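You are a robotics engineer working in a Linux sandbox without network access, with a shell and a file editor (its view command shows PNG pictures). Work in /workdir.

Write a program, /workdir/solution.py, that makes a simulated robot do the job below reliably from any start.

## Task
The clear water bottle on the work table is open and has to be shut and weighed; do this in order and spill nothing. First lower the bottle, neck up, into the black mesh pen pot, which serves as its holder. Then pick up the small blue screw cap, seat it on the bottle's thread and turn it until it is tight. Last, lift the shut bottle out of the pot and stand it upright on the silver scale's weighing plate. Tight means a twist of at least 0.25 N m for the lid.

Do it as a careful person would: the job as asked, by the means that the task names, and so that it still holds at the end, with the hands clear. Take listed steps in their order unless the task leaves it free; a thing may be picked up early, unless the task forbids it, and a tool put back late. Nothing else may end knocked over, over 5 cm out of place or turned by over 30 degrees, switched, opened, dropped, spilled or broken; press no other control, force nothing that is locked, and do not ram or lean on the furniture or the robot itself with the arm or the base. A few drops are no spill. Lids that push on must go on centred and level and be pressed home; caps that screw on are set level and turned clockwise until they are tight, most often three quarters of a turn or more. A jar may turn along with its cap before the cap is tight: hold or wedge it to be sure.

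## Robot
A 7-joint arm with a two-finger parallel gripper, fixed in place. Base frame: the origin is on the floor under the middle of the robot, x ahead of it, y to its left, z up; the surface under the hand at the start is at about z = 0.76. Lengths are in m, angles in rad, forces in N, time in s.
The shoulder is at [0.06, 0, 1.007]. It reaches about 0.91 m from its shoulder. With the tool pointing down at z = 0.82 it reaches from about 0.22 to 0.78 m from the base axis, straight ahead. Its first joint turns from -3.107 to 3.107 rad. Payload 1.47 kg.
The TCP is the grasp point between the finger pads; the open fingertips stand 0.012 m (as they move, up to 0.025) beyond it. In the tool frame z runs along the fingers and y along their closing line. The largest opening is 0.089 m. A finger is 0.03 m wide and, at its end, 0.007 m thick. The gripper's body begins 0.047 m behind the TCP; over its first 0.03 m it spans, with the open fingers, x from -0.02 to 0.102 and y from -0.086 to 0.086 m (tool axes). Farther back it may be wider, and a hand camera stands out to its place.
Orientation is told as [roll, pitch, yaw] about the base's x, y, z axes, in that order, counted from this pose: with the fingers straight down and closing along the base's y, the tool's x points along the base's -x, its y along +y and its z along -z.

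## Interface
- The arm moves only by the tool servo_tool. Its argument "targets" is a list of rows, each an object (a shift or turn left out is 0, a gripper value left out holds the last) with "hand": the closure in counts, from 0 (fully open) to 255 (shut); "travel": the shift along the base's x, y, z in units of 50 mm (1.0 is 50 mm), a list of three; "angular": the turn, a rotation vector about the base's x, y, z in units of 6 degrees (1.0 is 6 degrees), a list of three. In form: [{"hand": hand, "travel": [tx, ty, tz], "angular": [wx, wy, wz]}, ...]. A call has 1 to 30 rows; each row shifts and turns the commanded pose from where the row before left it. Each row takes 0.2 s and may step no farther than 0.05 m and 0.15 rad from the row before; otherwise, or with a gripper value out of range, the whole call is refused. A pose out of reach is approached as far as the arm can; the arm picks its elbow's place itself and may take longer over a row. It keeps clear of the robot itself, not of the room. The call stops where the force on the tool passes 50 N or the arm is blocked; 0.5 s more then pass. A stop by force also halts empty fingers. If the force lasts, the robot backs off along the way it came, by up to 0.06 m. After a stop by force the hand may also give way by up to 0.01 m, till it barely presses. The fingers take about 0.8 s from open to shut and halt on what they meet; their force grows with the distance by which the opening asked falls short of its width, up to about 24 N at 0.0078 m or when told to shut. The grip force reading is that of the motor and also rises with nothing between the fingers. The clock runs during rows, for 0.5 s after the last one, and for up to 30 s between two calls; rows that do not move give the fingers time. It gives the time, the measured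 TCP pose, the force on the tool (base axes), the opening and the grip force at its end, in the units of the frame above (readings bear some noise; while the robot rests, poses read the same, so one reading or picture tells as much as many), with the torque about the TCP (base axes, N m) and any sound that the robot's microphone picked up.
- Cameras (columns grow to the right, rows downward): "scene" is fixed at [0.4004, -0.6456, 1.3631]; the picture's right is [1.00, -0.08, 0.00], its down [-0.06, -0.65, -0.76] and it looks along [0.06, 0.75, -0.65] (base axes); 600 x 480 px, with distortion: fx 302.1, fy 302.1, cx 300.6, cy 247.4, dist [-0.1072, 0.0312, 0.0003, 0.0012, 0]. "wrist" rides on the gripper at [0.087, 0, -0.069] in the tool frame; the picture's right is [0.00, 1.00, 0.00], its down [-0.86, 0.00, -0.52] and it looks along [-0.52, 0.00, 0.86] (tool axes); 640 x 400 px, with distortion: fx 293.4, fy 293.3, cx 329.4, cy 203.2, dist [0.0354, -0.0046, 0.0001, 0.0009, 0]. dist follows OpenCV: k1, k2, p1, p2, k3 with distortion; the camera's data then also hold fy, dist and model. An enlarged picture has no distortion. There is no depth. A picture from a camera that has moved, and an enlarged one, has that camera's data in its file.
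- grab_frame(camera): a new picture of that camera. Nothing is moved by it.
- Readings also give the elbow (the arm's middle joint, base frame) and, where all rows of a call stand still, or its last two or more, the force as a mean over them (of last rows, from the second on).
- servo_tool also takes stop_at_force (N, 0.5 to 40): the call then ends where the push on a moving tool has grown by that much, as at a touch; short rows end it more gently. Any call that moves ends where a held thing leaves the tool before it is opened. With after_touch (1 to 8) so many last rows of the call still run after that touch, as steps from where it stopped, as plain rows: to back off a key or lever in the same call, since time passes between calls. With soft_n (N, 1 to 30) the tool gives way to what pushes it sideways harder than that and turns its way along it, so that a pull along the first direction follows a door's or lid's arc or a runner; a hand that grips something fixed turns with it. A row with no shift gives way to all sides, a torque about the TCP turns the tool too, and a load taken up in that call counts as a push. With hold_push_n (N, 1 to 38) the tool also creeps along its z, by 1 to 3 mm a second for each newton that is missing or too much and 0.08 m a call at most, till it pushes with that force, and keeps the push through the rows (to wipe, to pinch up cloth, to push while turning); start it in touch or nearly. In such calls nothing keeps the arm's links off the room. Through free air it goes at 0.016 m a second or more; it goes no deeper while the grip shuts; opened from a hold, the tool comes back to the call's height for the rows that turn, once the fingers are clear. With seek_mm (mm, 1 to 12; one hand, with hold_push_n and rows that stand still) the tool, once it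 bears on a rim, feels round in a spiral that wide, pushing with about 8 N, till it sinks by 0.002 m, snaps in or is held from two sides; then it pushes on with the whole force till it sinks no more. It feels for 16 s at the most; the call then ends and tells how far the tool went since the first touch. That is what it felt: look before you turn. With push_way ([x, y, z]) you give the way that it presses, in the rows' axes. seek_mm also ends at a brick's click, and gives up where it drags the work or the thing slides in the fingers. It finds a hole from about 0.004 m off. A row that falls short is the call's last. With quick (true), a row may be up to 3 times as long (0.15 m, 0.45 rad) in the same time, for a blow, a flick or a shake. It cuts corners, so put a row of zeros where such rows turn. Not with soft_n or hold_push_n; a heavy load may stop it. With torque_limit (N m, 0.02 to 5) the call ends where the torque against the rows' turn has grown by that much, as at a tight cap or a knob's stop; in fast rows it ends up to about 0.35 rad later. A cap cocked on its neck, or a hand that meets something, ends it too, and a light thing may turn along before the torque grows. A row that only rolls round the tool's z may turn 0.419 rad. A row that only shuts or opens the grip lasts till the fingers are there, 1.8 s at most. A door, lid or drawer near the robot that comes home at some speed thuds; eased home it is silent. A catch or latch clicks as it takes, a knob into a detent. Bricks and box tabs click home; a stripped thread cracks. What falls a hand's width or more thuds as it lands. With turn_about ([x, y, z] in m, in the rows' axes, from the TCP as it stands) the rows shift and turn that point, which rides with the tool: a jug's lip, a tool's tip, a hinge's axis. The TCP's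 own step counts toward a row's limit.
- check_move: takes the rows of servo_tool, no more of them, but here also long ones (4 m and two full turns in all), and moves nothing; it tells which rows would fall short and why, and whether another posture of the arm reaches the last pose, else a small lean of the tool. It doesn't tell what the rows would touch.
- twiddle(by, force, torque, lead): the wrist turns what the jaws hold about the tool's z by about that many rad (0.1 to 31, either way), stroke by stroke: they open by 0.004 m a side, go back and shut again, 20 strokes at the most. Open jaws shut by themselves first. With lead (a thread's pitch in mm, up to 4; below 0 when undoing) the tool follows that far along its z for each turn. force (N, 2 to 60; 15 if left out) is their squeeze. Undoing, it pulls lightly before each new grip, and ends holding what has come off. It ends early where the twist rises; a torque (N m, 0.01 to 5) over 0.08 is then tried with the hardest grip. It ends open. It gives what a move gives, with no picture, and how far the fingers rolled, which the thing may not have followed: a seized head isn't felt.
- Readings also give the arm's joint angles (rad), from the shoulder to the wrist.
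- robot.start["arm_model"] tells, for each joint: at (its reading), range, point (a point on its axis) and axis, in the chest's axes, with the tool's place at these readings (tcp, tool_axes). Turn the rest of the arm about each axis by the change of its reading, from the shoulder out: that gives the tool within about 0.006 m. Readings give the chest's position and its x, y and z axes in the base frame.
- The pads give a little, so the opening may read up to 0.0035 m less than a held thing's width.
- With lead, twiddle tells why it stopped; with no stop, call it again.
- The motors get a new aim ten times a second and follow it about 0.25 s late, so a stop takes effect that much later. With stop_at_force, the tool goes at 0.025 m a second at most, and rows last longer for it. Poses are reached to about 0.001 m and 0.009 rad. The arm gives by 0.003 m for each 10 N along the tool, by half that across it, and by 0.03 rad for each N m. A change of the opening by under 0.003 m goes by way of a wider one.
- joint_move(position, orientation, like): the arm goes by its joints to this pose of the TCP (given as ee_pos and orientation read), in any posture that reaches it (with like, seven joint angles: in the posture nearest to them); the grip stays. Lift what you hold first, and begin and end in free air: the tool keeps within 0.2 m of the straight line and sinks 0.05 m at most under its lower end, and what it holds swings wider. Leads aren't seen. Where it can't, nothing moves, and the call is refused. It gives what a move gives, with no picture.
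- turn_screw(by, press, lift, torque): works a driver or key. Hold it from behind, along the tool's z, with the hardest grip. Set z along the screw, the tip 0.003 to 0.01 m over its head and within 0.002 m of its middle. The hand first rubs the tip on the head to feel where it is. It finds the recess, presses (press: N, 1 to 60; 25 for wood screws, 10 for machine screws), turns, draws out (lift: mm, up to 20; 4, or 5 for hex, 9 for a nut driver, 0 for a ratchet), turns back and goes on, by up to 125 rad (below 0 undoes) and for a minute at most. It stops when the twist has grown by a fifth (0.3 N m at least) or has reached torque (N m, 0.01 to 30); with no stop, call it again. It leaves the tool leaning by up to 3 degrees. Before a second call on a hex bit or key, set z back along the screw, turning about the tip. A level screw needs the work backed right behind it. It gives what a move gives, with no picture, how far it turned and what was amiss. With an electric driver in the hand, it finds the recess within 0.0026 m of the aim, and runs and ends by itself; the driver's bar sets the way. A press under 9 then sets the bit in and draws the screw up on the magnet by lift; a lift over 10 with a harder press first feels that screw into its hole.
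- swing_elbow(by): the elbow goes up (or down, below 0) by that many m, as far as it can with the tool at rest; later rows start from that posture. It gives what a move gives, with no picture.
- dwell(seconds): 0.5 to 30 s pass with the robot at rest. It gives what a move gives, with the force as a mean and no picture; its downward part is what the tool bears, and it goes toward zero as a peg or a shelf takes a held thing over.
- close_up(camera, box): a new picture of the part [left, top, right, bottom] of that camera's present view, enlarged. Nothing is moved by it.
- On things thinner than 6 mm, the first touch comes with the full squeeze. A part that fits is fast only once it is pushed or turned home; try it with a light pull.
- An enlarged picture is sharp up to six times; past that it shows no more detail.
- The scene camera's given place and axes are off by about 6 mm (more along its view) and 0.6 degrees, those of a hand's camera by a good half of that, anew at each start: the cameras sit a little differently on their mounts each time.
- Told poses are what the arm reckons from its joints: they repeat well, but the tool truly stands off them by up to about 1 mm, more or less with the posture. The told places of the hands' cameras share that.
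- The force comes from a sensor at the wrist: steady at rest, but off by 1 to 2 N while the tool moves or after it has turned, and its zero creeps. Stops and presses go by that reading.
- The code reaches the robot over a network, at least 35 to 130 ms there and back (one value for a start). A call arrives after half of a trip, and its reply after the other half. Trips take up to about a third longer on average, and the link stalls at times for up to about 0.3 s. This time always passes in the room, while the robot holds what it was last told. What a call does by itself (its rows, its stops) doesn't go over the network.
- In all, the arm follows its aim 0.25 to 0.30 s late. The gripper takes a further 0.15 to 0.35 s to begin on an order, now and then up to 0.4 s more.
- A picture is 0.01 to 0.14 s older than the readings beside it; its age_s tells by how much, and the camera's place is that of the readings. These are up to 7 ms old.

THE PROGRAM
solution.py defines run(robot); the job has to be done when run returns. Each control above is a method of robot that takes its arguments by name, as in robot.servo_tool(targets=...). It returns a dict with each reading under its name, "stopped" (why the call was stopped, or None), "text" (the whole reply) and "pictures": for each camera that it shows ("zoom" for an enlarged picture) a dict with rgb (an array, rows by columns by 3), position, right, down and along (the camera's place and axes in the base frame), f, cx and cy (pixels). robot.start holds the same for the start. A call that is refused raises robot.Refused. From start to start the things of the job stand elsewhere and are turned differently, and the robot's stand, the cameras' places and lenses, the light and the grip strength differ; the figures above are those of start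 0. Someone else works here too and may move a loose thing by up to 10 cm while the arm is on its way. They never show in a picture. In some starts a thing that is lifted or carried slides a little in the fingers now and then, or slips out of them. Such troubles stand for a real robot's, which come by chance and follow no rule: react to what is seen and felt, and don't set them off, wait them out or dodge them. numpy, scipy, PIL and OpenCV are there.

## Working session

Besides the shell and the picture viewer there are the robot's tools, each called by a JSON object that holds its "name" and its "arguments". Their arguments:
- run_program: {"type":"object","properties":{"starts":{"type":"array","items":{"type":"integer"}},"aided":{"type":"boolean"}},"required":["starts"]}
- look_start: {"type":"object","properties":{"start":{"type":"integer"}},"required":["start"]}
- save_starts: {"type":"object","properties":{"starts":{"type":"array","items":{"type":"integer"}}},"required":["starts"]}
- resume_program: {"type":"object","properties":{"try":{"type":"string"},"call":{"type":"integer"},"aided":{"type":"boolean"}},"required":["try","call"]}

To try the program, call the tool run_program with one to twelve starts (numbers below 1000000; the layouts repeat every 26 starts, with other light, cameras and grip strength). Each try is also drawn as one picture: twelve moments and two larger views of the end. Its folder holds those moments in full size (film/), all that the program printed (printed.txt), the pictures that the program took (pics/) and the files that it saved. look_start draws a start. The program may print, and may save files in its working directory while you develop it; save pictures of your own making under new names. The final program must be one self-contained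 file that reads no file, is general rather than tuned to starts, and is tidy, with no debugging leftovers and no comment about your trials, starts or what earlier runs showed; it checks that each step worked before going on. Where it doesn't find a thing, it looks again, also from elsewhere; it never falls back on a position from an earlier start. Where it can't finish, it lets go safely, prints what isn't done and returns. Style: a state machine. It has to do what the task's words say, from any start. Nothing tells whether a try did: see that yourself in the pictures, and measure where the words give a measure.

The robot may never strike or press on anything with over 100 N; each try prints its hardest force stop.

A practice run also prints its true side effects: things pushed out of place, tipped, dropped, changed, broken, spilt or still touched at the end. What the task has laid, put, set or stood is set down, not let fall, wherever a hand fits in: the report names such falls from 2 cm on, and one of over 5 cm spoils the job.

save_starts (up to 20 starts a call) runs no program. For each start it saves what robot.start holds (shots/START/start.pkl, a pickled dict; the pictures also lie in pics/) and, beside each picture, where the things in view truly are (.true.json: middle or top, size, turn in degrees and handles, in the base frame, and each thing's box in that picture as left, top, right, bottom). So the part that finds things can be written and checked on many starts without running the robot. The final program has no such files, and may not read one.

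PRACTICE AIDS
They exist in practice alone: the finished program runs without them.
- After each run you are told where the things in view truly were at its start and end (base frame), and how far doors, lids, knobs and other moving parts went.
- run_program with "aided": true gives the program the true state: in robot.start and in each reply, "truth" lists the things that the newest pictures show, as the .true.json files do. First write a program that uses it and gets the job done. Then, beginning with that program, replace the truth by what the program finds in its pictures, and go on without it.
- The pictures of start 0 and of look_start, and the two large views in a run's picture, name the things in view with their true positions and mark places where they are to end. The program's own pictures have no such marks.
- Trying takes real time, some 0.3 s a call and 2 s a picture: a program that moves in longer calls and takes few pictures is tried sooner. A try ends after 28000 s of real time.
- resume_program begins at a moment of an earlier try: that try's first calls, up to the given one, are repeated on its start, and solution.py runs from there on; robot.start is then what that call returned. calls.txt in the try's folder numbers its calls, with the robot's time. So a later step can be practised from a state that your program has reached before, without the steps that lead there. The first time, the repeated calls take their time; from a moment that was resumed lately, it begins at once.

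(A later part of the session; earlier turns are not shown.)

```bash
    fits = [best_fit(seed) for _, seed in plan.peaks(greenish, 0, 40)]
    return sorted(fits, key=lambda fit: -fit[0])[:3]


# A kind of thing: its finder, the least score that counts, the height of its foot on the
# table, and the level circles (radius, height) whose hull is its outline in a picture.
Kind = namedtuple("Kind", "name spot least_score base circles")
BOTTLE = Kind("bottle", spot_bottle, 0.045, TABLE, ((0.0156, 0.1982), (0.0158, 0.1987)))
SHUT_BOTTLE = Kind("shut bottle", spot_shut_bottle, 0.3, TABLE, ((0.0157, 0.1983), (0.0151, 0.2140)))
CAP = Kind("cap", spot_cap, 0.45, TABLE, ((0.0159, 0.0), (0.0151, 0.0105)))
POT = Kind("pot", spot_pot, 0.48, TABLE, ((0.0397, 0.0), (0.0409, 0.096)))
SCALE = Kind("scale", spot_scale, 0.10, PAN, ((0.1, 0.0),))

CIRCLE = np.array([level(angle) for angle in np.radians(np.arange(0, 360, 1.5))])
OUTWARD = CIRCLE[::4, :2]


def middle_of(kind, foot):
    return foot + UP * np.mean([height for _, height in kind.circles])


def trace(view, kind, guess, slack):
    """Fit the outline of a thing to the edges in an enlarged view.

    Returns the place of its foot, and the share of the outline that lies on an edge.
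    The height of the foot is held to that of the guess within about the slack.
    """
    image = blurred(np.clip(-view.light, -0.2, 1.2) if kind is POT else np.clip(view.blue, 0, 1.2), 1.0)
    model = np.concatenate([CIRCLE * radius + UP * height for radius, height in kind.circles])
    foot = guess
    for width in (0.0025, 0.0015, 0.001, 0.0007):
        pixels = view.project(foot + model)
        outermost = (pixels @ OUTWARD.T).argmax(0)
        used = view.shows(foot + model[outermost])
        if kind is BOTTLE:      # the neck hides the far side of the ring
            ray = view.position - middle_of(kind, foot)
            used &= CIRCLE[outermost % len(CIRCLE)] @ ray > -0.13 * ray[2]
        if used.sum() < 20:
            return foot, 0.0
        points, normals, starts = model[outermost[used]], OUTWARD[used], pixels[outermost[used]]
        scale = view.focal[0] / view.local(middle_of(kind, foot))[2]
        steps = np.arange(-int(width * scale) - 3, int(width * scale) + 4)
        profile = sample(image, starts[:, None] + steps[:, None] * normals[:, None])
        drop = cv2.blur(profile[:, :-4] - profile[:, 4:], (3, 1))
        edges = starts + steps[2 + drop.argmax(1), None] * normals
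        weight = np.clip(drop.max(1) / 0.3, 0, 1)

        def misses(place):
            return ((view.project(place + points) - edges) * normals).sum(1) / scale

        def costs(place):
            return np.append(np.arctan(misses(place) / 0.0004) * weight, (place[2] - guess[2]) / slack)

        foot = least_squares(costs, foot, x_scale=0.001).x
    return foot, np.mean((np.abs(misses(foot)) < 0.0005) & (weight > 0.25))


class Eyes:
    """The wrist camera, with the correction of its mount."""

    def __init__(self, robot):
        self.robot = robot
        self.mount = np.zeros(6)
        self.calibrated = False
        self.last_zoom = None

    def look(self):
        return View(self.robot.grab_frame(camera="wrist")["pictures"]["wrist"], self.mount)

    def spot(self, view, kind, near, reach=0.2):
        found = kind.spot(Plan(view, near, reach))
        return [(score, foot) for score, foot in found if score > kind.least_score]

    def refine(self, view, kind, guess, slack=0.004):
        """Enlarge the thing and trace it; None if its outline isn't there."""
        middle = middle_of(kind, guess)
        radius = 2.0 * max(radius for radius, _ in kind.circles)
        half = np.clip(view.focal[0] * radius / view.local(middle)[2], 34, 190) * np.array([1.6, 1])
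        corner = np.clip(view.project(middle) - half, 0, view.size - 2 * half)
        box = [int(value) for value in (*corner, *(corner + 2 * half))]
        self.last_zoom = View(self.robot.close_up(camera="wrist", box=box)["pictures"]["zoom"], self.mount)
        foot, share = trace(self.last_zoom, kind, guess, slack)
        return foot if share > 0.6 and abs(foot[2] - guess[2]) < 3 * slack else None

    def measure(self, kind, near):
        """The foot of the thing, if it stands within about 0.15 m of that place, else None."""
        view = self.look()
        for _, guess in self.spot(view, kind, near, 0.28 if kind is SCALE else 0.2):
            foot = guess if kind is SCALE else self.refine(view, kind, guess)
            if foot is not None:
                return foot
        return None

    def calibrate(self, sightings):
        """Find the mount that makes all (view, point) sightings of the bottle's ring agree."""
        seen = [(view, view.local(point)) for view, point in sightings]
        first = at_height(sightings[0][1], middle_of(BOTTLE, UP * TABLE)[2])

        def costs(values):
            mount, shift = values[:6], values[6:]
            rows = [mount / np.repeat([0.003, 0.005], 3), [shift[2] / 0.0007]]
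            for view, local in seen:
                view.remount(mount)
                miss, ray = view.local(first + shift) - local, local / np.linalg.norm(local)
                rows += [np.cross(miss, ray) / 0.0003, [miss @ ray / 0.001]]
            return np.concatenate(rows)

        fit = least_squares(costs, np.zeros(9), x_scale=0.001)
        if np.abs(fit.fun).max() > 4:
            raise Setback("the looks at the bottle don't agree")
        self.mount, self.calibrated = fit.x[:6], True


# ---------------------------------------------------------------- motion

def eased(count):
    u = np.linspace(0, 1, count + 1)[1:]
    return 0.4 * u + 0.6 * u * u * (3 - 2 * u)


def row_count(distance, angle, speed, spin):
    return int(max(2, np.ceil(distance / speed / 0.2), np.ceil(angle / spin / 0.2)))


class Arm:
    """Moves the tool to absolute poses, keeping track of the commanded one."""

    def __init__(self, robot):
        self.robot = robot
        self.reading = robot.start
        self.position, self.axes = self.measured()

    def measured(self):
        axes = Rotation.from_euler("xyz", self.reading["orientation"]).as_matrix() @ TOOL_AT_ZERO
        return np.array(self.reading["ee_pos"], float), axes

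    def point(self, tool_point):
        position, axes = self.measured()
        return position + axes @ tool_point

    def follow(self, poses, hand=None, **guards):
        """Go through the poses. True if one of the guards ended the move."""
        for first in range(0, len(poses), 30):
            rows, start = [], self.position
            for position, axes in poses[first:first + 30]:
                rows.append({"travel": ((position - self.position) / 0.05).tolist(),
                             "angular": (np.degrees(turn_between(self.axes, axes)) / 6).tolist(),
                             **({} if hand is None else {"hand": hand})})
                self.position, self.axes = position, axes
            self.reading = self.robot.servo_tool(targets=rows, **guards)
            why = self.reading["stopped"]
            if not why:
                continue
            if "line" in why:
                way = (self.position - start) / np.linalg.norm(self.position - start)
                self.position = start + way * ((self.measured()[0] - start) @ way)
            else:
                self.position, self.axes = self.measured()
            if guards and "asked" in why:
                return True
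            raise Setback(why)
        return False

    def leg(self, start, end, speed, spin, pivot):
        """Poses that take a point of the tool frame along a straight line."""
        first, last = (position + axes @ pivot for position, axes in (start, end))
        twist = turn_between(start[1], end[1])
        count = row_count(np.linalg.norm(end[0] - start[0]), np.linalg.norm(twist), speed, spin)
        return [placing(pivot, first + k * (last - first), turn(k * twist) @ start[1]) for k in eased(count)]

    def line(self, position, axes=None, speed=0.1, spin=0.5, pivot=np.zeros(3), **options):
        end = position, self.axes if axes is None else axes
        return self.follow(self.leg((self.position, self.axes), end, speed, spin, pivot), **options)

    def shift(self, by, **options):
        return self.line(self.position + by, **options)

    def swing(self, position, axes, speed=0.16, hand=None):
        """Go round the base to a pose in free air, and make sure of being there."""
        def polar(position, axes):
            angle = azimuth(position)
            twist = turn_between(tool_axes(0, 0), turn(-angle * UP) @ axes)
            return np.array([gap(position, SHOULDER), angle, position[2], *twist])

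        start, end = polar(self.position, self.axes), polar(position, axes)
        change = end - start
        distance = np.linalg.norm(change[:3] * [1, max(start[0], end[0]), 1])
        count = row_count(distance, abs(change[1]) + np.linalg.norm(change[3:]), speed, 0.55)
        poses = [(at_height(SHOULDER + radius * level(angle), z), turn(angle * UP) @ turn(twist) @ tool_axes(0, 0))
                 for radius, angle, z, *twist in start + eased(count)[:, None] * change]
        self.follow(poses, hand)
        for _ in range(3):
            if self.is_at(position, axes):
                return
            self.position, self.axes = self.measured()
            self.line(position, axes)
        raise Setback("the arm does not reach its pose")

    def is_at(self, position, axes):
        now = self.measured()
        return np.linalg.norm(now[0] - position) < 0.006 and np.linalg.norm(turn_between(now[1], axes)) < 0.03

    def repose(self, position, axes):
        """Go by the joints to a pose, into the plain posture with the elbow up. False if refused."""
        angles = Rotation.from_matrix(axes @ TOOL_AT_ZERO).as_euler("xyz")
        try:
            self.reading = self.robot.joint_move(position=position.tolist(), orientation=angles.tolist(),
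                                                 like=[float(azimuth(position)), -0.5, 0, 1.8, 0, 1.2, 0])
        except self.robot.Refused:
            return False
        self.position, self.axes = (position, axes) if self.is_at(position, axes) else self.measured()
        return True

    def rise(self, z=CLEAR):
        if self.position[2] < z:
            self.line(at_height(self.position, z))

    def hand(self, closure):
        """Set the fingers; returns their opening."""
        self.follow([(self.position, self.axes)], closure)
        return self.reading["opening"]

    def push(self):
        """The upward force on the tool, at rest."""
        self.reading = self.robot.dwell(seconds=0.5)
        return self.reading["contact_force"][2]

    def lower(self, depth, force=3.0):
        """Go down by that much at most. True if something was touched."""
        return self.shift(-depth * UP, speed=0.05, stop_at_force=force)


# ---------------------------------------------------------------- the job

class Job:
    """The state machine. Each state is a method that returns the name of the next one."""

    STEPS = ("the bottle is not in the pot", "the cap is not on its thread", "the cap is not run down",
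             "the cap is not tight", "the bottle is not on the scale")
    MOST_VISITS = 6

    def __init__(self, robot):
        self.robot = robot
        self.arm, self.eyes = Arm(robot), Eyes(robot)
        self.done = 0               # how many of the STEPS are behind
        self.places = {}            # the foot of each thing, where it was last seen
        self.held = None            # the name of the thing in the hand
        self.held_foot = None       # its foot, in the tool frame
        self.lean = 0.0             # the lean of the tool that keeps it upright
        self.home = None            # the pose in which it was taken
        self.empty_push = 0.0       # the force reading just before it was taken
        self.visits = Counter()

    def run(self):
        state = "survey"
        while state != "end":
            self.visits[state] += 1
            if self.visits[state] > self.MOST_VISITS * (3 if state in ("survey", "recover") else 1):
                break
            try:
                state = getattr(self, state)()
            except (Setback, self.robot.Refused) as setback:
                print(f"{state}: {setback}")
                state = "recover"
        self.finish()

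    def finish(self):
        try:
            self.let_go()
        except (Setback, self.robot.Refused) as setback:
            print(f"could not get clear: {setback}")
        if self.done < len(self.STEPS):
            print("Not done: " + "; ".join(self.STEPS[self.done:]) + ".")
        else:
            print("Done: the bottle is shut tight and stands on the scale.")

    # -- finding things

    def bottle_kind(self):
        return SHUT_BOTTLE if self.done > 1 else BOTTLE

    def wanted(self):
        """The things whose places the rest of the job needs from a survey."""
        return {0: (BOTTLE, POT, CAP, SCALE), 1: (CAP,), 4: (SHUT_BOTTLE, SCALE)}.get(self.done, ())

    def note(self, view, kinds, best):
        for kind in kinds:
            for score, foot in self.eyes.spot(view, kind, at_height(SHOULDER, kind.base), 0.96):
                if score > best.get(kind.name, (0, None))[0]:
                    best[kind.name] = score, foot

    def survey(self):
        """Look over the table from above, from one place after another, till all is seen."""
        kinds, best = self.wanted(), {}
        hints = list(self.places.values())
        if not hints:
            rough = {}
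            for picture in self.robot.start["pictures"].values():
                self.note(View(picture), (POT, CAP, SCALE), rough)
            hints = [foot for _, foot in rough.values()] or [self.arm.position]
        middle = np.clip(np.mean([azimuth(hint) for hint in hints]), -1.0, 1.4)
        posed = False
        for radius, z, lean in ((0.38, 1.28, 0.62), (0.46, 1.22, 0.9), (0.36, 1.18, 0.3)):
            for aside in (0, 0.35, -0.35, -0.7, 0.7):
                heading = np.clip(middle + aside, -1.3, 1.7)
                pose = at_height(SHOULDER + radius * level(heading), z), tool_axes(heading, lean)
                posed = posed or self.arm.repose(*pose)
                if not self.arm.is_at(*pose):
                    self.arm.swing(*pose)
                self.note(self.eyes.look(), kinds, best)
                if aside and len(best) == len(kinds):
                    self.places.update({name: foot for name, (_, foot) in best.items()})
                    return self.next_step()
        missing = [kind.name for kind in kinds if kind.name not in best]
        raise Setback("not found: " + ", ".join(missing))

    def next_step(self):
        if not self.eyes.calibrated:
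            return "calibrate"
        return ("take_bottle", "take_cap", "run_down", "tighten", "take_shut_bottle", "check")[self.done]

    def find(self, kind, poses_for):
        """Measure a thing from the poses that its last place suggests, following it if it has moved."""
        for _ in range(4):
            last = self.places[kind.name]
            for pose in filter(lambda pose: in_reach(*pose), poses_for(last)):
                self.arm.swing(*pose, speed=0.12 if self.held else 0.16)
                foot = self.eyes.measure(kind, last)
                if foot is not None:
                    break
            else:
                raise Setback(f"the {kind.name} is not where it was")
            self.places[kind.name] = foot
            if gap(foot, last) < 0.015:
                return foot
        raise Setback(f"the {kind.name} does not keep its place")

    def inspect(self, kind):
        """Find a thing from close by, with the empty hand."""
        def poses_for(foot):
            for distance, roll in ((0.13, 0), (0.22, 0.7), (0.22, -0.7)):
                position, axes = pointing(middle_of(kind, foot), distance)
                yield position, axes @ turn(roll * UP)
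        return self.find(kind, poses_for)

    def beside(self, kind):
        """Find a thing past the carried bottle."""
        def poses_for(foot):
            radius = gap(foot, SHOULDER)
            side = 1 if azimuth(self.arm.position) > azimuth(foot) else -1
            for aside, inward, higher in ((0.12, 0, 0), (-0.12, 0, 0), (0.12, 0.08, 0.1), (-0.12, 0.08, 0.1)):
                if kind is SCALE:
                    aside, inward, higher = 1.4 * aside, inward + 0.04, higher + 0.05
                heading = azimuth(foot) + side * aside / radius
                yield self.holding_at(at_height(SHOULDER + (radius - inward) * level(heading), CARRY + higher))
        return self.find(kind, poses_for)

    def calibrate(self):
        """Look at the bottle's ring from several sides to learn how the camera sits on the hand."""
        foot, sightings = self.inspect(BOTTLE), []
        for distance, roll in ((0.21, 0), (0.11, -1.4), (0.11, 1.4), (0.11, 0)):
            position, axes = pointing(middle_of(BOTTLE, foot), distance)
            self.arm.swing(position, axes @ turn(roll * UP))
            seen = self.eyes.measure(BOTTLE, foot)
            if seen is not None:
                sightings.append((self.eyes.last_zoom, middle_of(BOTTLE, seen)))
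        if len(sightings) < 3:
            raise Setback("the bottle's ring is not seen well")
        self.eyes.calibrate(sightings)
        return self.next_step()

    # -- holding things

    def holding_at(self, foot, swivel=0.0, extra_lean=0.0):
        """The pose that has the held thing's foot at that place."""
        return placing(self.held_foot, foot, tool_axes(azimuth(foot) + swivel, self.lean + extra_lean))

    def take(self, name, foot, lean, widths):
        """Shut the fingers on a thing and check its width."""
        self.empty_push = self.arm.push()
        self.held, self.lean, self.home = name, lean, (self.arm.position, self.arm.axes)
        self.held_foot = self.arm.axes.T @ (foot - self.arm.measured()[0])
        if not widths[0] < self.arm.hand(SHUT) < widths[1]:
            self.release()
            raise Setback(f"the {name} is not between the fingers")

    def release(self):
        self.arm.hand(AROUND)
        self.held = None
        self.arm.shift(0.05 * UP, speed=0.06)
        self.arm.line(at_height(self.arm.position, max(CLEAR, self.arm.position[2])), hand=OPEN)

    def bears_bottle(self):
        return self.arm.push() < self.empty_push - 2.0

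    def set_down(self, z):
        """Lower the held thing till it rests, on a surface at about that height or above it.

        Returns by how much its foot is higher than that.
        """
        for _ in range(4):
            touched = self.arm.lower(self.arm.point(self.held_foot)[2] - z + 0.008)
            if not touched or self.held == CAP.name or not self.bears_bottle():
                break
        return self.arm.point(self.held_foot)[2] - z

    def let_go(self):
        """Put what is held back where it was taken, and get clear."""
        if self.held and self.arm.reading["opening"] > 0.02 and self.home:
            position, axes = self.home
            rest = (position + axes @ self.held_foot)[2]
            if gap(self.arm.position, position) > 0.01:
                self.arm.rise(position[2] + (0.25 if self.held == CAP.name else CARRY - rest))
                self.arm.swing(at_height(position, self.arm.position[2]), axes, speed=0.12)
            self.set_down(rest)
        if self.held or self.arm.reading["opening"] < 0.08:
            self.release()
        self.arm.rise(CLEAR + 0.05)

    def recover(self):
        self.let_go()
        return "survey" if self.wanted() else self.next_step()

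    def take_by_neck(self, kind, goal):
        """Grip the bottle at its neck, with a lean that reaches the goal too, and lift it."""
        foot = self.inspect(kind)
        beyond = goal + 0.04 * level(azimuth(goal))
        lean = least_lean([at_height(place, CARRY + NECK_GRIP) for place in (foot, beyond)])
        tips = np.array([-0.012 * np.sin(lean), 0, FINGERTIP])

        def over(foot, height):
            return placing(tips, foot + UP * (NECK_GRIP + height), tool_axes(azimuth(foot), lean))

        foot = self.find(kind, lambda foot: [over(foot, 0.06)])
        self.arm.line(*over(foot, 0.035), hand=AROUND)
        if self.arm.lower(0.035, force=4.0):
            raise Setback("the fingers met something on the way to the neck")
        self.take(kind.name, foot, lean, (0.022, 0.036))
        self.arm.shift(0.015 * UP, speed=0.03)
        if not self.bears_bottle():
            raise Setback("the bottle did not come up with the hand")
        self.arm.shift((CARRY - self.arm.point(self.held_foot)[2]) * UP, speed=0.06)

    # -- the bottle goes into the pot

    def take_bottle(self):
        self.take_by_neck(BOTTLE, self.places[POT.name])
        return "into_pot"

    def into_pot(self):
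        for outward in (0, 0.003, -0.003, 0.006, -0.006):
            pot = self.beside(POT)
            over = at_height(pot + outward * level(azimuth(pot)), CARRY)
            self.arm.swing(*self.holding_at(over), speed=0.08)
            if self.set_down(POT_FLOOR) < 0.03:
                break
            self.arm.line(*self.holding_at(over), speed=0.05)
        else:
            raise Setback("the bottle does not go into the pot")
        self.release()
        self.places[BOTTLE.name] = at_height(pot, POT_FLOOR)
        if gap(self.inspect(BOTTLE), pot) > 0.015:
            raise Setback("the bottle does not stand in the pot")
        self.done = 1
        return "take_cap"

    # -- the cap goes on

    def screwing_lean(self):
        top = self.places[BOTTLE.name] + UP * (LIP + 0.02)
        return least_lean([top], swivel=0.6)

    def half_stroke(self, lean):
        """How far the tool can swivel to either side over the bottle."""
        top = self.places[BOTTLE.name] + UP * LIP
        for swivel in (1.2, 0.9):
            if in_reach(*placing(FINGERTIP * UP, top, tool_axes(azimuth(top) + swivel, lean))):
                return swivel
        return 0.6

    def cap_grip(self, foot):
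        """The best pose for taking the cap: in reach, and with room beside the bottle."""
        options = []
        for extra in np.radians([0, 6, 12]):
            lean = self.screwing_lean() + extra
            x = -FINGER_HALF_WIDTH * np.sin(lean)
            height = 0.002 + (x + FINGER_HALF_WIDTH) * np.sin(lean)
            for swivel in np.radians(np.arange(-135, 136, 15)):
                position, axes = placing(np.array([x, 0, FINGERTIP]), foot + height * UP,
                                         tool_axes(azimuth(foot) + swivel, lean))
                if all(in_reach(position + UP * rise, axes) for rise in (0, 0.06, 0.12, 0.25)):
                    room = min(room_beside_pot(position, axes, self.places[BOTTLE.name]), 0.03)
                    options.append((room - 0.003 * abs(swivel) - 0.05 * extra, room, position, axes, lean))
        if not options or max(option[1] for option in options) < 0:
            raise Setback("the hand cannot get at the cap")
        return max(options, key=lambda option: option[0])[2:]

    def take_cap(self):
        foot = self.inspect(CAP)
        for _ in range(4):
            position, axes, lean = self.cap_grip(foot)
            self.arm.rise()
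            self.arm.swing(at_height(position, CLEAR), axes, hand=AROUND)
            self.arm.line(position + 0.05 * UP, speed=0.14)
            seen = self.eyes.measure(CAP, foot)
            if seen is None:
                raise Setback("the cap is not where it was")
            moved, foot = (seen - foot) * FLAT, at_height(seen, foot[2])
            if np.linalg.norm(moved) < 0.008:
                break
        else:
            raise Setback("the cap does not keep its place")
        self.places[CAP.name] = foot
        self.arm.line(position + moved + 0.02 * UP)
        if self.arm.lower(0.02, force=4.0):
            raise Setback("the fingers met something on the way to the cap")
        self.take(CAP.name, foot, lean, (0.028, 0.035))
        self.arm.shift(0.03 * UP, speed=0.05)
        self.arm.rise(CLEAR + 0.02)
        return "seat_cap"

    def line_up(self, swivel):
        """Hold the cap next to the neck and measure both in one picture. Returns the bottle's foot."""
        def poses_for(foot):
            axes = tool_axes(azimuth(foot) + swivel, self.lean)
            for back, up in ((0.045, 0.02), (0.06, 0.05)):
                yield placing(self.held_foot, foot + UP * (LIP + up) - back * level(azimuth(foot) + swivel), axes)

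        foot = self.find(BOTTLE, poses_for)
        view = self.eyes.look()
        for _, guess in self.eyes.spot(view, CAP, self.arm.point(self.held_foot), 0.05):
            cap = self.eyes.refine(view, CAP, guess)
            if cap is not None:
                position, axes = self.arm.measured()
                self.held_foot = axes.T @ (cap - position)
                return foot
        raise Setback("the cap is not seen in the fingers")

    def seat_cap(self):
        """Hook the tilted cap over the lip, level it, and feel whether the thread takes it."""
        swivel, tilt = self.half_stroke(self.lean), np.radians(14)
        for offset in (0, 0, 0.0015, -0.0015, 0.003, -0.003):
            foot = self.line_up(swivel)
            heading = azimuth(foot) + swivel
            lip = foot + UP * LIP + offset * level(heading)
            poses = [(self.arm.position, self.arm.axes)]
            for ahead, up, extra, speed in ((-0.004, 0.014, tilt, 0.05), (-0.004, 0.0005, tilt, 0.015),
                                            (0.002, 0.0005, tilt, 0.008), (0.002, -0.003, 0, 0.008),
                                            (0, -0.0035, 0, 0.008)):
                pose = placing(self.held_foot, lip + ahead * level(heading) + up * UP,
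                               tool_axes(heading, self.lean + extra))
                poses += self.arm.leg(poses[-1], pose, speed, 0.25, self.held_foot) + [pose]
            self.arm.follow(poses[1:])
            self.arm.lower(0.009)
            cap = self.arm.point(self.held_foot)
            if cap[2] - foot[2] < (CAP_SEATED + LIP) / 2:
                self.turned = self.stroke(cap, swivel)
                self.arm.line(*self.holding_at(cap + 0.006 * UP, -swivel), speed=0.02)
                if self.bears_bottle():
                    self.arm.line(*self.holding_at(cap, -swivel), speed=0.02)
                    self.arm.hand(LOOSE)
                    self.held, self.done = None, 2
                    self.places[SHUT_BOTTLE.name] = foot
                    self.cap_place = cap
                    return "run_down"
            self.arm.shift(0.03 * UP, speed=0.04)
        raise Setback("the cap does not take the thread")

    def stroke(self, cap, swivel, **guards):
        """Turn the gripped cap clockwise under a light push. Returns by how much the tool turned."""
        pushed = cap - 0.008 * UP
        self.arm.line(*self.holding_at(pushed, swivel), speed=0.02)
        count = row_count(0, 2 * swivel, 1, 0.4)
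        before = self.arm.measured()[1]
        self.arm.follow([self.holding_at(pushed - 2 * k * swivel * THREAD_LEAD * UP, swivel * (1 - 2 * k))
                         for k in eased(count)], **guards)
        return -turn_between(before, self.arm.measured()[1])[2]

    def run_down(self):
        """Run the cap down its thread, stroke by stroke, till it drags the bottle along."""
        swivel, cap = self.half_stroke(self.lean), self.cap_place
        for _ in range(10):
            place = cap - min(self.turned, 4.4) * THREAD_LEAD * UP
            self.arm.line(*self.holding_at(place, swivel), pivot=self.held_foot)
            if not 0.028 < self.arm.hand(SHUT) < 0.035:
                raise Setback("the cap is not between the fingers")
            self.turned += self.stroke(place, swivel, torque_limit=0.10)
            dragged = bool(self.arm.reading["stopped"])
            self.arm.line(*placing(self.held_foot, place, self.arm.axes), speed=0.02)
            self.arm.hand(LOOSE)
            if self.turned > 5.6 or (dragged and self.turned > 4.3):
                break
        self.release()
        self.done = 3
        return "tighten"

    def tighten(self):
        """Press the fingertips on the cap, which brakes the bottle in the pot, and turn it tight."""
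        foot = self.inspect(SHUT_BOTTLE)
        lean = least_lean([foot + UP * (CAP_TOP + 0.015)], swivel=0.25)
        tips = np.array([-0.014 if lean else 0, 0, FINGERTIP])
        top = foot + UP * CAP_TOP
        self.arm.swing(*placing(tips, top + 0.015 * UP, tool_axes(azimuth(foot) + 0.2, lean)), hand=ON_TOP)
        self.arm.hand(ON_TOP)
        zero = self.arm.push()
        if not self.arm.lower(0.024) or abs(self.arm.point(tips)[2] - top[2]) > 0.004:
            raise Setback("the fingertips did not find the top of the cap")
        position, axes = self.arm.position, self.arm.axes
        share = self.bear_down(tips, top, axes, zero) / BRAKE_PUSH
        give, bend = (self.arm.position - position) / share, turn_between(axes, self.arm.axes) / share

        def pressing(load, angle):
            spin = turn(-angle * UP)
            return top + spin @ (position - top) + load * give, turn(load * bend) @ spin @ axes

        poses = [pressing(load, 0) for load in np.linspace(share, 1, 5)[1:]] + [pressing(1, 0)] * 2
        poses += [pressing(1, angle) for angle in np.linspace(0, 0.45, 17)[1:]] + [pressing(1, 0.45)] * 2
        poses += [pressing(load, 0.45) for load in np.linspace(1, 0, 5)[1:]]
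        resisted = self.arm.follow(poses, torque_limit=TIGHT)
        turned = -turn_between(axes, self.arm.measured()[1])[2]
        self.lift_off()
        if resisted and turned > 0.02:
            self.done = 4
        return self.next_step()

    def bear_down(self, tips, top, axes, zero):
        """Press moderately, correcting the arm's drift under the load. Returns the push."""
        for _ in range(6):
            position, now = self.arm.measured()
            push = self.arm.reading["contact_force"][2] - zero
            deeper = min(0.009, 0.0008 * (26 - push), 0.028 - np.linalg.norm(position - self.arm.position))
            drift, bend = (top - self.arm.point(tips)) * FLAT, turn_between(now, axes)
            if deeper < 0.002 and np.linalg.norm(drift) < 0.0008 and np.linalg.norm(bend) < 0.006:
                break
            target = self.arm.position + self.arm.axes @ tips + drift - deeper * UP
            self.arm.line(*placing(tips, target, turn(bend) @ self.arm.axes), speed=0.02, pivot=tips)
        push = self.arm.push() - zero
        if push < 15:
            raise Setback("the fingertips do not bear on the cap")
        return push

    def lift_off(self):
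        """Raise the fingertips from the cap; the robot may take that for a lost hold and stop."""
        try:
            self.arm.shift(0.012 * UP, speed=0.03)
        except Setback:
            self.arm.shift(0.012 * UP, speed=0.03)
        self.arm.line(at_height(self.arm.position, CLEAR + 0.02), hand=OPEN)

    # -- the bottle is weighed

    def take_shut_bottle(self):
        self.take_by_neck(SHUT_BOTTLE, self.places[SCALE.name])
        return "onto_scale"

    def onto_scale(self):
        pan = self.beside(SCALE)
        self.arm.swing(*self.holding_at(at_height(pan, CARRY)), speed=0.12)
        self.arm.line(*self.holding_at(pan + 0.04 * UP), speed=0.08)
        if not -0.006 < self.set_down(PAN) < 0.025:
            raise Setback("the bottle did not come to rest on the pan")
        self.release()
        self.places[SHUT_BOTTLE.name] = pan
        self.done = 5
        return "check"

    def check(self):
        """See that the bottle stands upright on the middle of the pan."""
        foot = self.inspect(SHUT_BOTTLE)
        if gap(foot, self.places[SCALE.name]) > 0.025 or abs(foot[2] - PAN) > 0.006:
            self.done = 4
            raise Setback("the bottle does not stand on the pan")
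        return "end"


def run(robot):
    Job(robot).run()
EOF
cat > dev.py <<'EOF'


# ======== dev wrapper
import builtins, pickle, time
np.set_printoptions(precision=4,suppress=True,linewidth=200)
_L=open('log.txt','w',buffering=1)
def log(*a): builtins.print(*a,file=_L)
def print(*a): builtins.print(*a); log('PRINT',*a)
class Proxy:
    def __init__(s,r): s.r=r; s.start=r.start; s.Refused=r.Refused; s.n=0; s.truth={}; s.see(r.start)
    def see(s,r):
        ch=[]
        for t in r.get('truth') or []:
            if t['name'] in ('water bottle','pen pot','lid','kitchen scale pan'):
                v=(t.get('centre',t.get('top')),t.get('yaw'),t.get('tilt'))
                if s.truth.get(t['name'])!=v: ch.append(f"{t['name'][-6:]} {v[0]} y{v[1]} t{v[2]}")
                s.truth[t['name']]=v
        if ch: log('      TRUE',' ; '.join(ch))
    def __getattr__(s,name):
        def f(**kw):
            s.n+=1; r=getattr(s.r,name)(**kw)
            if 'clock' in r:
                o={k:v for k,v in kw.items() if k in('stop_at_force','torque_limit')}
                ex=[l[:100] for l in r['text'].split('\n') if l.startswith(('stopped','out of','sound','the micro','heard')) or 'thud' in l or 'click' in l]
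                log(f"  {s.n} {name[:5]} n{len(kw.get('targets',[]))} {o or ''} t={r['clock']:.0f} p={np.array(r['ee_pos'])} o={np.round(r['orientation'],3)} F={np.array(r['contact_force'])} T={np.array(r['torque'])} w={r['opening']} g={r['gripper_force']}",*ex)
            s.see(r); return r
        return f
def _wrap(cls,name,fmt):
    old=getattr(cls,name) if cls else globals()[name]
    def f(*a,**k):
        r=old(*a,**k); fmt(a,r); return r
    if cls: setattr(cls,name,f)
    else: globals()[name]=f
_wrap(None,'trace',lambda a,r: log(f'    trace {a[1].name} guess {a[2]} -> {r[0]} share {r[1]:.2f}'))
_wrap(Eyes,'calibrate',lambda a,r: log('    mount',a[0].mount*1000))
def _spot(self,view,kind,near,reach=0.2):
    found=kind.spot(Plan(view,near,reach)); log(f'    spot {kind.name}',*[f'{s:.3f}@{np.round(p[:2],3)}' for s,p in found[:2]])
    return [(s,p) for s,p in found if s>kind.least_score]
Eyes.spot=_spot
for _n in 'survey calibrate take_bottle into_pot take_cap seat_cap run_down tighten take_shut_bottle onto_scale check recover'.split():
    def _mk(n,old):
        def f(self): log('STATE',n); return old(self)
        return f
    setattr(Job,_n,_mk(_n,getattr(Job,_n)))
def run(robot):
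    Job(Proxy(robot)).run()
EOF
cat final.py dev.py > solution.py; cat > t8.py <<'EOF'
from data import *
from final import *
np.set_printoptions(precision=1,suppress=True,linewidth=170)
R=runs(); M=pickle.load(open('mounts.pkl','rb'))
for n,(d,T) in R.items():
    S=[];sh=[]
    for e in d:
        if e['tag']=='ring':
            g=BOTTLE.spot(Plan(View(e['pic']),at_height(T['bottle'],TABLE),.2)); z=View(e['zoom'])
            f,s=trace(z,BOTTLE,g[0][1],.004); S.append((z,middle_of(BOTTLE,f))); sh.append(f'{g[0][0]:.3f}/{g[1][0]:.3f}:{s:.2f}')
    E=Eyes(None); E.calibrate(S); out=[]
    for e in d[-6:]:
        k=dict(ring=BOTTLE,cap=CAP,pot=POT).get(e['tag'])
        if k:
            t=at_height(T[k.name],TABLE); g=k.spot(Plan(View(e['pic'],E.mount),t,.2)); f,s=trace(View(e['zoom'],E.mount),k,g[0][1],.004); out.append(f'{k.name[0]}{(f-t)*1000}{s:.2f}')
    print(n[-2:],*sh,*out)
EOF
python t8.py
```

```text
64 0.065/0.030:1.00 0.091/0.024:1.00 0.096/0.034:1.00 0.099/0.026:1.00 b[-0.8 -1.2 -0.9]1.00 b[-0.7 -1.4  0.5]1.00 p[-1.2 -1.  -1.2]0.80 c[-1.1 -0.2 -1.4]0.92 c[-0.9 -1.4 -0.9]1.00
65 0.074/0.017:1.00 0.079/0.018:1.00 0.112/0.036:0.74 0.120/0.038:0.86 b[-0.3 -1.1  1.6]0.91 b[ 0.3 -1.9  1. ]0.92 p[ 0.3 -1.   1.6]0.82 c[ 0.4 -1.9  0.5]0.93 c[-0.3 -0.8  1. ]1.00
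52 0.082/0.026:1.00 0.101/0.026:1.00 0.105/0.025:1.00 0.106/0.038:0.73 b[ 0.4 -0.2 -0.1]1.00 b[0.1 0.1 0.1]0.78 p[ 0.8 -0.5  0.9]0.85 c[-0.5 -0.  -0.7]0.97 c[-0.2 -0.6  0. ]0.97
53 0.068/0.018:1.00 0.096/0.022:1.00 0.093/0.034:1.00 0.102/0.027:0.81 b[-1.2 -0.6  0.1]1.00 b[-1.4 -0.3  0.8]0.81 p[-0.1  0.1  0.1]0.80 c[-0.3 -1.7 -1.4]0.93 c[-0.5 -0.7 -0.7]0.97
54 0.058/0.021:1.00 0.065/0.023:1.00 0.078/0.021:1.00 0.079/0.018:1.00 b[-0.4  0.7 -0.3]1.00 b[-0.2  0.7 -0. ]1.00 p[-0.   1.2 -0.1]0.70 c[-0.1  0.9 -1.9]0.93 c[-0.3  0.7 -1.3]0.95
55 0.067/0.020:1.00 0.081/0.020:1.00 0.079/0.020:1.00 0.087/0.028:0.97 b[-0.5  0.6  0.4]1.00 b[-0.5  0.9  1.4]1.00 p[0.5 0.  0.8]0.80 c[ 0.2  0.4 -1.1]0.92 c[-0.   0.7 -0.1]0.93
56 0.072/0.025:1.00 0.088/0.022:1.00 0.088/0.019:1.00 0.096/0.031:0.89 b[ 0.7 -0.   0.2]1.00 b[0.6 0.3 0.6]0.95 p[ 1.3 -0.4  0.3]0.88 c[ 0.5 -0.3 -1.5]0.90 c[ 0.7  0.  -0.6]0.98
57 0.080/0.019:1.00 0.075/0.015:1.00 0.087/0.029:1.00 0.084/0.029:1.00 b[ 0.4 -1.7 -0.2]1.00 b[ 0.1 -1.7  0.2]1.00 p[ 0.3 -1.3 -0.4]1.00 c[-1.1 -2.1 -0.7]0.88 c[-0.1 -1.7 -1. ]0.92
58 0.085/0.025:1.00 0.099/0.036:1.00 0.096/0.026:1.00 0.096/0.033:0.92 b[-1.4 -0.8  0.1]1.00 b[-1.6 -0.7  0.5]0.92 p[-1.1  0.2  0.9]0.70 c[-2.  -0.7 -0.9]0.95 c[-1.6 -0.8 -0.9]0.93
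59 0.066/0.023:1.00 0.084/0.028:1.00 0.088/0.030:1.00 0.093/0.030:0.89 b[-0.6 -0.7  0.1]1.00 b[-0.9 -0.7  0.6]0.89 p[-0.5 -0.1  0.2]0.72 c[-1.3 -0.4 -0.9]0.92 c[-0.4 -1.1 -0.7]1.00
60 0.064/0.021:1.00 0.086/0.025:1.00 0.088/0.025:1.00 0.089/0.034:1.00 b[-0.7 -0.8  0.7]1.00 b[-0.5 -0.1  1.7]1.00 p[ 0.8 -0.8  1.1]0.73 c[-0.7 -0.2 -0.9]0.88 c[-0.1 -0.2 -0.5]0.97
61 0.061/0.015:1.00 0.061/0.025:1.00 0.075/0.025:1.00 0.082/0.024:1.00 b[-1.1  0.3 -0. ]1.00 b[-1.6  0.3  1.3]1.00 p[-1.6  0.6 -1.8]0.62 c[-0.9 -0.4 -2.3]0.88 c[-1.3  0.6 -1.1]0.97
62 0.062/0.024:1.00 0.089/0.029:0.97 0.086/0.019:1.00 0.095/0.032:0.78 b[ 1.2 -0.6  0.6]1.00 b[1.2 0.1 0.9]0.78 p[ 1.3 -0.3  1.2]0.82 c[ 0.6 -0.6 -0.9]0.92 c[ 1.1  0.3 -0.5]0.95
```

```bash
cd /workdir && wc -l final.py dev.py && sed -i 's/return foot if share > 0.6 and/return foot if share > 0.5 and/' final.py && cat final.py dev.py > solution.py && python -c "import ast;ast.parse(open('solution.py').read())"
```

```text
  950 final.py
   46 dev.py
  996 total
```

{"name": "run_program", "arguments": {"starts": [78], "aided": true}}

```text
start 78: the program ran to its end; ended at 365 s after 222 calls; force stops 0; side effects: none; picture: runs/022_start78/film.png
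truly, at the start (base frame, m): water bottle middle [0.528, 0.033, 0.866], turned -120.0 degrees; pen pot middle [0.628, -0.111, 0.809], turned -57.0 degrees; kitchen scale pan top [0.343, -0.38, 0.778], turned -90.0 degrees
truly, at the end (base frame, m): water bottle middle [0.634, -0.112, 0.87], turned -136.0 degrees; pen pot middle [0.635, -0.112, 0.809], turned -59.0 degrees; kitchen scale pan top [0.343, -0.38, 0.778], turned -90.0 degrees
truly, parts that move: kraft box right lid flap turns from 90 (shut) to 0 (open) degrees: 77 at the start, 77 to 77 on the way, 77 at the end; kraft box lid turns from 90 (shut) to 0 (open) degrees: 90.6 at the start, 90.6 to 90.6 on the way, 90.6 at the end; kraft box lid lip turns from 90 (shut) to 0 (open) degrees: 79 at the start, 79 to 79 on the way, 79 at the end; kraft box right side wall turns from 90 (shut) to 0 (open) degrees: 90 at the start, 90 to 90 on the way, 90 at the end; kraft box front wall turns from 90 (shut) to 0 (open) degrees: 90.5 at the start, 90.5 to 90.5 on the way, 90.5 at the end; kraft box left lid flap turns from 90 (shut) to 0 (open) degrees: 77 at the start, 77 to 77 on the way, 77 at the end; kraft box right lip tab turns from 90 (shut) to 0 (open) degrees: 90 at the start, 90 to 90 on the way, 90 at the end; kraft box right front flap turns from 90 (shut) to 0 (open) degrees: 90 at the start, 90 to 90 on the way, 90 at the end
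seat_cap: the cap is not seen in the fingers
seat_cap: the cap is not seen in the fingers
seat_cap: the cap is not seen in the fingers
seat_cap: the cap is not seen in the fingers
seat_cap: the cap is not seen in the fingers
seat_cap: the cap is not seen in the fingers
Not done: the cap is not on its thread; the cap is not run down; the cap is not tight; the bottle is not on the scale.
```

```bash
cd /workdir && sed -n 1,125p runs/022_start78/log.txt | sed 's/ o=\[[^]]*\]//; s/ T=\[[^]]*\]//' | cut -c1-190
```

```text
      TRUE bottle [0.528, 0.033, 0.866] y-120.0 t0 ; en pot [0.628, -0.111, 0.809] y-57.0 t0 ; le pan [0.343, -0.38, 0.778] y-90.0 tNone
STATE survey
    spot pot 0.597@[ 0.626 -0.112] 0.266@[ 0.804 -0.862]
    spot cap 0.770@[ 0.258 -0.1  ] 0.377@[0.548 0.024]
    spot scale 0.161@[ 0.348 -0.386] 0.052@[ 0.359 -0.105]
    spot pot 0.645@[ 0.622 -0.112] 0.282@[0.798 0.102]
    spot cap 0.133@[0.518 0.05 ] 0.110@[0.626 0.158]
    spot scale 0.054@[0.63  0.452] 0.042@[ 0.851 -0.781]
  1 joint n0  t=6 p=[ 0.3878 -0.1927  1.2795] F=[ 0.4 -0.9 -1. ] w=0.0888 g=0.1
    spot bottle 0.090@[0.53  0.032] 0.047@[ 0.296 -0.37 ]
    spot pot 0.640@[ 0.63 -0.11] 0.329@[ 0.61  -0.124]
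    spot cap 0.747@[ 0.258 -0.1  ] 0.056@[0.796 0.31 ]
    spot scale 0.055@[0.649 0.233] 0.052@[0.647 0.236]
  3 servo n5  t=10 p=[ 0.4338 -0.0681  1.2799] F=[ 0.2 -0.7 -1. ] w=0.0888 g=0.1
    spot bottle 0.065@[0.53  0.034] 0.038@[ 0.312 -0.33 ]
    spot pot 0.618@[ 0.63  -0.108] 0.367@[0.934 0.274]
    spot cap 0.646@[ 0.26  -0.098] 0.053@[0.742 0.316]
    spot scale 0.047@[ 0.394 -0.215] 0.040@[0.665 0.429]
  5 servo n9  t=14 p=[ 0.3014 -0.2932  1.2802] F=[ 0.6 -0.6 -1. ] w=0.0888 g=0.1
    spot bottle 0.111@[0.53 0.03] 0.035@[0.51  0.014]
    spot pot 0.673@[ 0.63  -0.112] 0.253@[ 0.162 -0.048]
    spot cap 0.747@[ 0.258 -0.102] 0.106@[0.522 0.058]
    spot scale 0.072@[ 0.339 -0.38 ] 0.071@[ 0.339 -0.383]
  7 servo n5  t=18 p=[ 0.1856 -0.3584  1.2804] F=[ 0.1 -1.  -1. ] w=0.0888 g=0.2
    spot bottle 0.036@[ 0.236 -0.176] 0.021@[ 0.056 -0.248]
    spot pot 0.698@[ 0.628 -0.114] 0.257@[ 0.132 -0.092]
    spot cap 0.765@[ 0.258 -0.104] 0.012@[ 0.184 -0.162]
    spot scale 0.125@[ 0.346 -0.375] 0.042@[0.166 0.061]
STATE calibrate
  9 servo n21  t=24 p=[0.53   0.0303 1.0881] F=[ 0.4 -0.7 -0.7] w=0.0888 g=0.2
      TRUE lid [0.255, -0.1, 0.766] y-90.0 t0
    spot bottle 0.082@[0.532 0.036] 0.028@[ 0.626 -0.068]
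    trace bottle guess [0.532 0.036 0.76 ] -> [0.5303 0.0355 0.7584] share 1.00
  12 servo n3  t=26 p=[0.53   0.0354 1.1669] F=[-0.1 -1.  -0.2] w=0.0888 g=0.0
    spot bottle 0.061@[0.532 0.036] 0.021@[0.554 0.03 ]
    trace bottle guess [0.5323 0.0355 0.7584] -> [0.5299 0.0357 0.757 ] share 1.00
  15 servo n13  t=29 p=[0.53   0.0357 1.0665] F=[ 0.4 -0.8 -0.2] w=0.0888 g=0.0
    spot bottle 0.097@[0.526 0.038] 0.027@[0.532 0.078]
    trace bottle guess [0.5263 0.0375 0.7584] -> [0.5274 0.0358 0.7582] share 0.76
  18 servo n26  t=35 p=[0.5301 0.035  1.0663] F=[ 0.3 -0.5 -0.1] w=0.0888 g=0.0
    spot bottle 0.089@[0.53  0.032] 0.019@[0.53  0.008]
    trace bottle guess [0.5303 0.0315 0.7584] -> [0.5306 0.0332 0.7577] share 1.00
  21 servo n13  t=39 p=[0.5302 0.0353 1.0661] F=[ 0.3 -1.  -0.5] w=0.0888 g=0.0
    spot bottle 0.094@[0.532 0.036] 0.028@[ 0.628 -0.06 ]
    trace bottle guess [0.5323 0.0355 0.7584] -> [0.5301 0.0358 0.7575] share 1.00
    mount [ 1.5545  2.2182 -1.2217  0.5014  0.0097  0.4713]
STATE take_bottle
  24 servo n2  t=40 p=[0.53   0.0352 1.0868] F=[ 0.5 -0.7 -0.6] w=0.0888 g=0.1
    spot bottle 0.077@[0.53  0.036] 0.026@[ 0.626 -0.068]
    trace bottle guess [0.5303 0.0355 0.7584] -> [0.5286 0.0341 0.7599] share 1.00
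  27 servo n2  t=42 p=[0.5277 0.0329 1.0339] F=[ 0.3 -0.9 -0.6] w=0.0888 g=0.0
    spot bottle 0.102@[0.531 0.034] 0.029@[ 0.623 -0.056]
    trace bottle guess [0.5306 0.0341 0.7599] -> [0.5286 0.0344 0.7601] share 0.97
  30 servo n2  t=44 p=[0.5276 0.034  1.0091] F=[ 0.4 -1.  -0.8] w=0.054 g=0.1
  31 servo n4 {'stop_at_force': 4.0} t=46 p=[0.5278 0.0342 0.9733] F=[0.2 0.1 0.3] w=0.054 g=0.1
  32 dwell n0  t=47 p=[0.5279 0.0342 0.9737] F=[0.2 0.1 0.2] w=0.054 g=0.1
  33 servo n1  t=48 p=[0.5279 0.0341 0.9737] F=[ 0.3 -0.1  0.1] w=0.0267 g=28.3
      TRUE bottle [0.528, 0.033, 0.867] y-120.0 t0
  34 servo n3  t=50 p=[0.5278 0.0343 0.9883] F=[-0.1  0.  -4.1] w=0.0267 g=28.4
      TRUE bottle [0.528, 0.034, 0.881] y-120.0 t0
  35 dwell n0  t=51 p=[0.5279 0.0344 0.9881] F=[-0.2  0.1 -4.1] w=0.0267 g=28.2
  36 servo n10  t=53 p=[0.5276 0.0341 1.0973] F=[ 0.2  0.1 -4. ] w=0.0267 g=28.0
      TRUE bottle [0.528, 0.034, 0.99] y-120.0 t1
STATE into_pot
  37 servo n5  t=55 p=[0.6386 0.0051 1.0967] F=[-0.1  0.6 -3.7] w=0.0267 g=27.9
      TRUE bottle [0.64, 0.004, 0.99] y-124.0 t1
      TRUE bottle [0.64, 0.004, 0.989] y-124.0 t1
    spot pot 0.596@[ 0.632 -0.108] 0.233@[ 0.428 -0.056]
    trace pot guess [ 0.632 -0.108  0.76 ] -> [ 0.6304 -0.1092  0.7616] share 0.60
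  40 servo n8  t=58 p=[ 0.6296 -0.1093  1.0963] F=[ 0.1  0.3 -4.2] w=0.0267 g=27.7
      TRUE bottle [0.63, -0.11, 0.989] y-136.0 t1
  41 servo n13 {'stop_at_force': 3.0} t=60 p=[ 0.6299 -0.1097  1.0659] F=[ 0.2  0.3 -4.2] w=0.0267 g=27.5 stopped in row 5: the force on the tool changed by as much as was asked; the command
      TRUE bottle [0.631, -0.111, 0.958] y-136.0 t1 ; en pot [0.636, -0.112, 0.809] y-59.0 t0
  42 dwell n0  t=61 p=[ 0.63   -0.1096  1.0669] F=[ 0.  -0.1 -4. ] w=0.0267 g=27.7
      TRUE bottle [0.631, -0.111, 0.959] y-136.0 t1
  43 servo n10 {'stop_at_force': 3.0} t=65 p=[ 0.6297 -0.1101  0.9784] F=[ 0.6 -0.2 -2. ] w=0.0267 g=27.7 stopped in row 10: the force on the tool changed by as much as was asked; the comman
      TRUE bottle [0.631, -0.111, 0.871] y-136.0 t1 ; en pot [0.635, -0.112, 0.809] y-59.0 t0
  44 dwell n0  t=66 p=[ 0.6298 -0.1101  0.9784] F=[ 0.4  0.  -2.4] w=0.0267 g=28.3
      TRUE bottle [0.632, -0.111, 0.871] y-136.0 t1
  45 servo n2 {'stop_at_force': 3.0} t=68 p=[ 0.6299 -0.1102  0.9783] F=[ 0.4 -0.1 -1.9] w=0.0267 g=28.2 stopped in row 2: the force on the tool changed by as much as was asked; the commande
  46 dwell n0  t=69 p=[ 0.6299 -0.1102  0.9783] F=[ 0.2 -0.1 -2.3] w=0.0267 g=28.0
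  47 servo n2 {'stop_at_force': 3.0} t=70 p=[ 0.6299 -0.1103  0.9783] F=[ 0.6 -0.5 -1.8] w=0.0267 g=28.2 stopped in row 2: the force on the tool changed by as much as was asked; the commande
      TRUE bottle [0.631, -0.111, 0.871] y-136.0 t1
  48 dwell n0  t=71 p=[ 0.6299 -0.1103  0.9783] F=[ 0.3 -0.3 -2.3] w=0.0267 g=27.7
  49 servo n1  t=72 p=[ 0.6299 -0.1103  0.9784] F=[-0.2  0.2  0. ] w=0.0543 g=0.0
      TRUE bottle [0.634, -0.112, 0.87] y-136.0 t0
  50 servo n5  t=74 p=[ 0.6296 -0.1098  1.0281] F=[-0.4  0.  -0.4] w=0.0543 g=0.1
  51 servo n2  t=76 p=[ 0.6294 -0.11    1.0304] F=[-0.2 -0.3 -0.3] w=0.0885 g=0.1
  52 servo n2  t=77 p=[ 0.6304 -0.1094  1.0925] F=[ 0.  -0.3  0.1] w=0.0885 g=0.1
    spot bottle 0.073@[ 0.636 -0.111] 0.028@[ 0.656 -0.123]
    trace bottle guess [ 0.6364 -0.1112  0.764 ] -> [ 0.6342 -0.1112  0.7643] share 1.00
STATE take_cap
  55 servo n13  t=80 p=[ 0.2575 -0.1045  1.0299] F=[ 0.  -0.3 -0.2] w=0.0885 g=0.0
    spot cap 0.760@[ 0.256 -0.098] 0.015@[0.132 0.042]
    trace cap guess [ 0.256 -0.098  0.76 ] -> [ 0.2558 -0.0994  0.7594] share 0.93
  58 servo n2  t=82 p=[ 0.2553 -0.1001  1.0302] F=[-0.1  0.1 -0.1] w=0.0543 g=0.1
  59 servo n7  t=84 p=[ 0.255  -0.0997  0.8358] F=[ 0.1  0.1 -0.3] w=0.0543 g=0.0
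    spot cap 0.781@[ 0.256 -0.099] 0.149@[0.242 0.035]
    trace cap guess [ 0.2558 -0.0994  0.7594] -> [ 0.2561 -0.0991  0.7598] share 1.00
  62 servo n2  t=86 p=[ 0.2559 -0.0991  0.8058] F=[-0.3 -0.5 -0.2] w=0.0543 g=0.2
  63 servo n3 {'stop_at_force': 4.0} t=87 p=[ 0.2555 -0.0996  0.7861] F=[0.4 0.  0. ] w=0.0543 g=0.0
  64 dwell n0  t=88 p=[ 0.2556 -0.0996  0.7862] F=[0.2 0.2 0.2] w=0.0543 g=0.0
  65 servo n1  t=90 p=[ 0.2556 -0.0996  0.7862] F=[0.1 0.  0.2] w=0.0315 g=27.5
      TRUE lid [0.255, -0.1, 0.767] y-90.0 t0
  66 servo n4  t=92 p=[ 0.256  -0.0993  0.8161] F=[-0.4 -0.2 -0.4] w=0.0315 g=27.6
      TRUE lid [0.256, -0.099, 0.797] y-90.0 t0
  67 servo n12  t=95 p=[ 0.2562 -0.0998  1.0498] F=[ 0.2 -0.3 -0.2] w=0.0315 g=27.8
      TRUE lid [0.256, -0.1, 1.03] y-90.0 t0
STATE seat_cap
  68 servo n16  t=98 p=[ 0.6107 -0.1507  1.0238] F=[ 0.1 -0.2 -0.3] w=0.0315 g=27.8
      TRUE lid [0.611, -0.151, 1.004] y-5.0 t0
      TRUE lid [0.61, -0.151, 1.004] y-5.0 t0
    spot bottle 0.066@[ 0.634 -0.109] 0.032@[ 0.616 -0.115]
    trace bottle guess [ 0.6342 -0.1092  0.7643] -> [ 0.6342 -0.1104  0.7641] share 1.00
    spot cap 0.363@[ 0.616 -0.142] 0.020@[ 0.65  -0.102]
PRINT seat_cap: the cap is not seen in the fingers
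STATE recover
  72 servo n2  t=100 p=[ 0.6107 -0.1506  1.0358] F=[-0.1  0.   0. ] w=0.0315 g=28.2
      TRUE lid [0.61, -0.151, 1.016] y-5.0 t0
  73 servo n16  t=104 p=[ 0.2555 -0.0993  1.0362] F=[ 0.1 -0.5 -0.3] w=0.0315 g=28.3
      TRUE lid [0.255, -0.099, 1.017] y-90.0 t0
  74 servo n26 {'stop_at_force': 3.0} t=115 p=[ 0.2562 -0.0993  0.786 ] F=[ 0.2 -0.3 -0.1] w=0.0315 g=28.0 stopped in row 26: the force on the tool changed by as much as was asked; the comma
      TRUE lid [0.256, -0.099, 0.767] y-90.0 t0
  75 servo n1  t=116 p=[ 0.2562 -0.0993  0.786 ] F=[ 0.1  0.  -0.2] w=0.0537 g=0.1
      TRUE lid [0.256, -0.099, 0.766] y-90.0 t0
```

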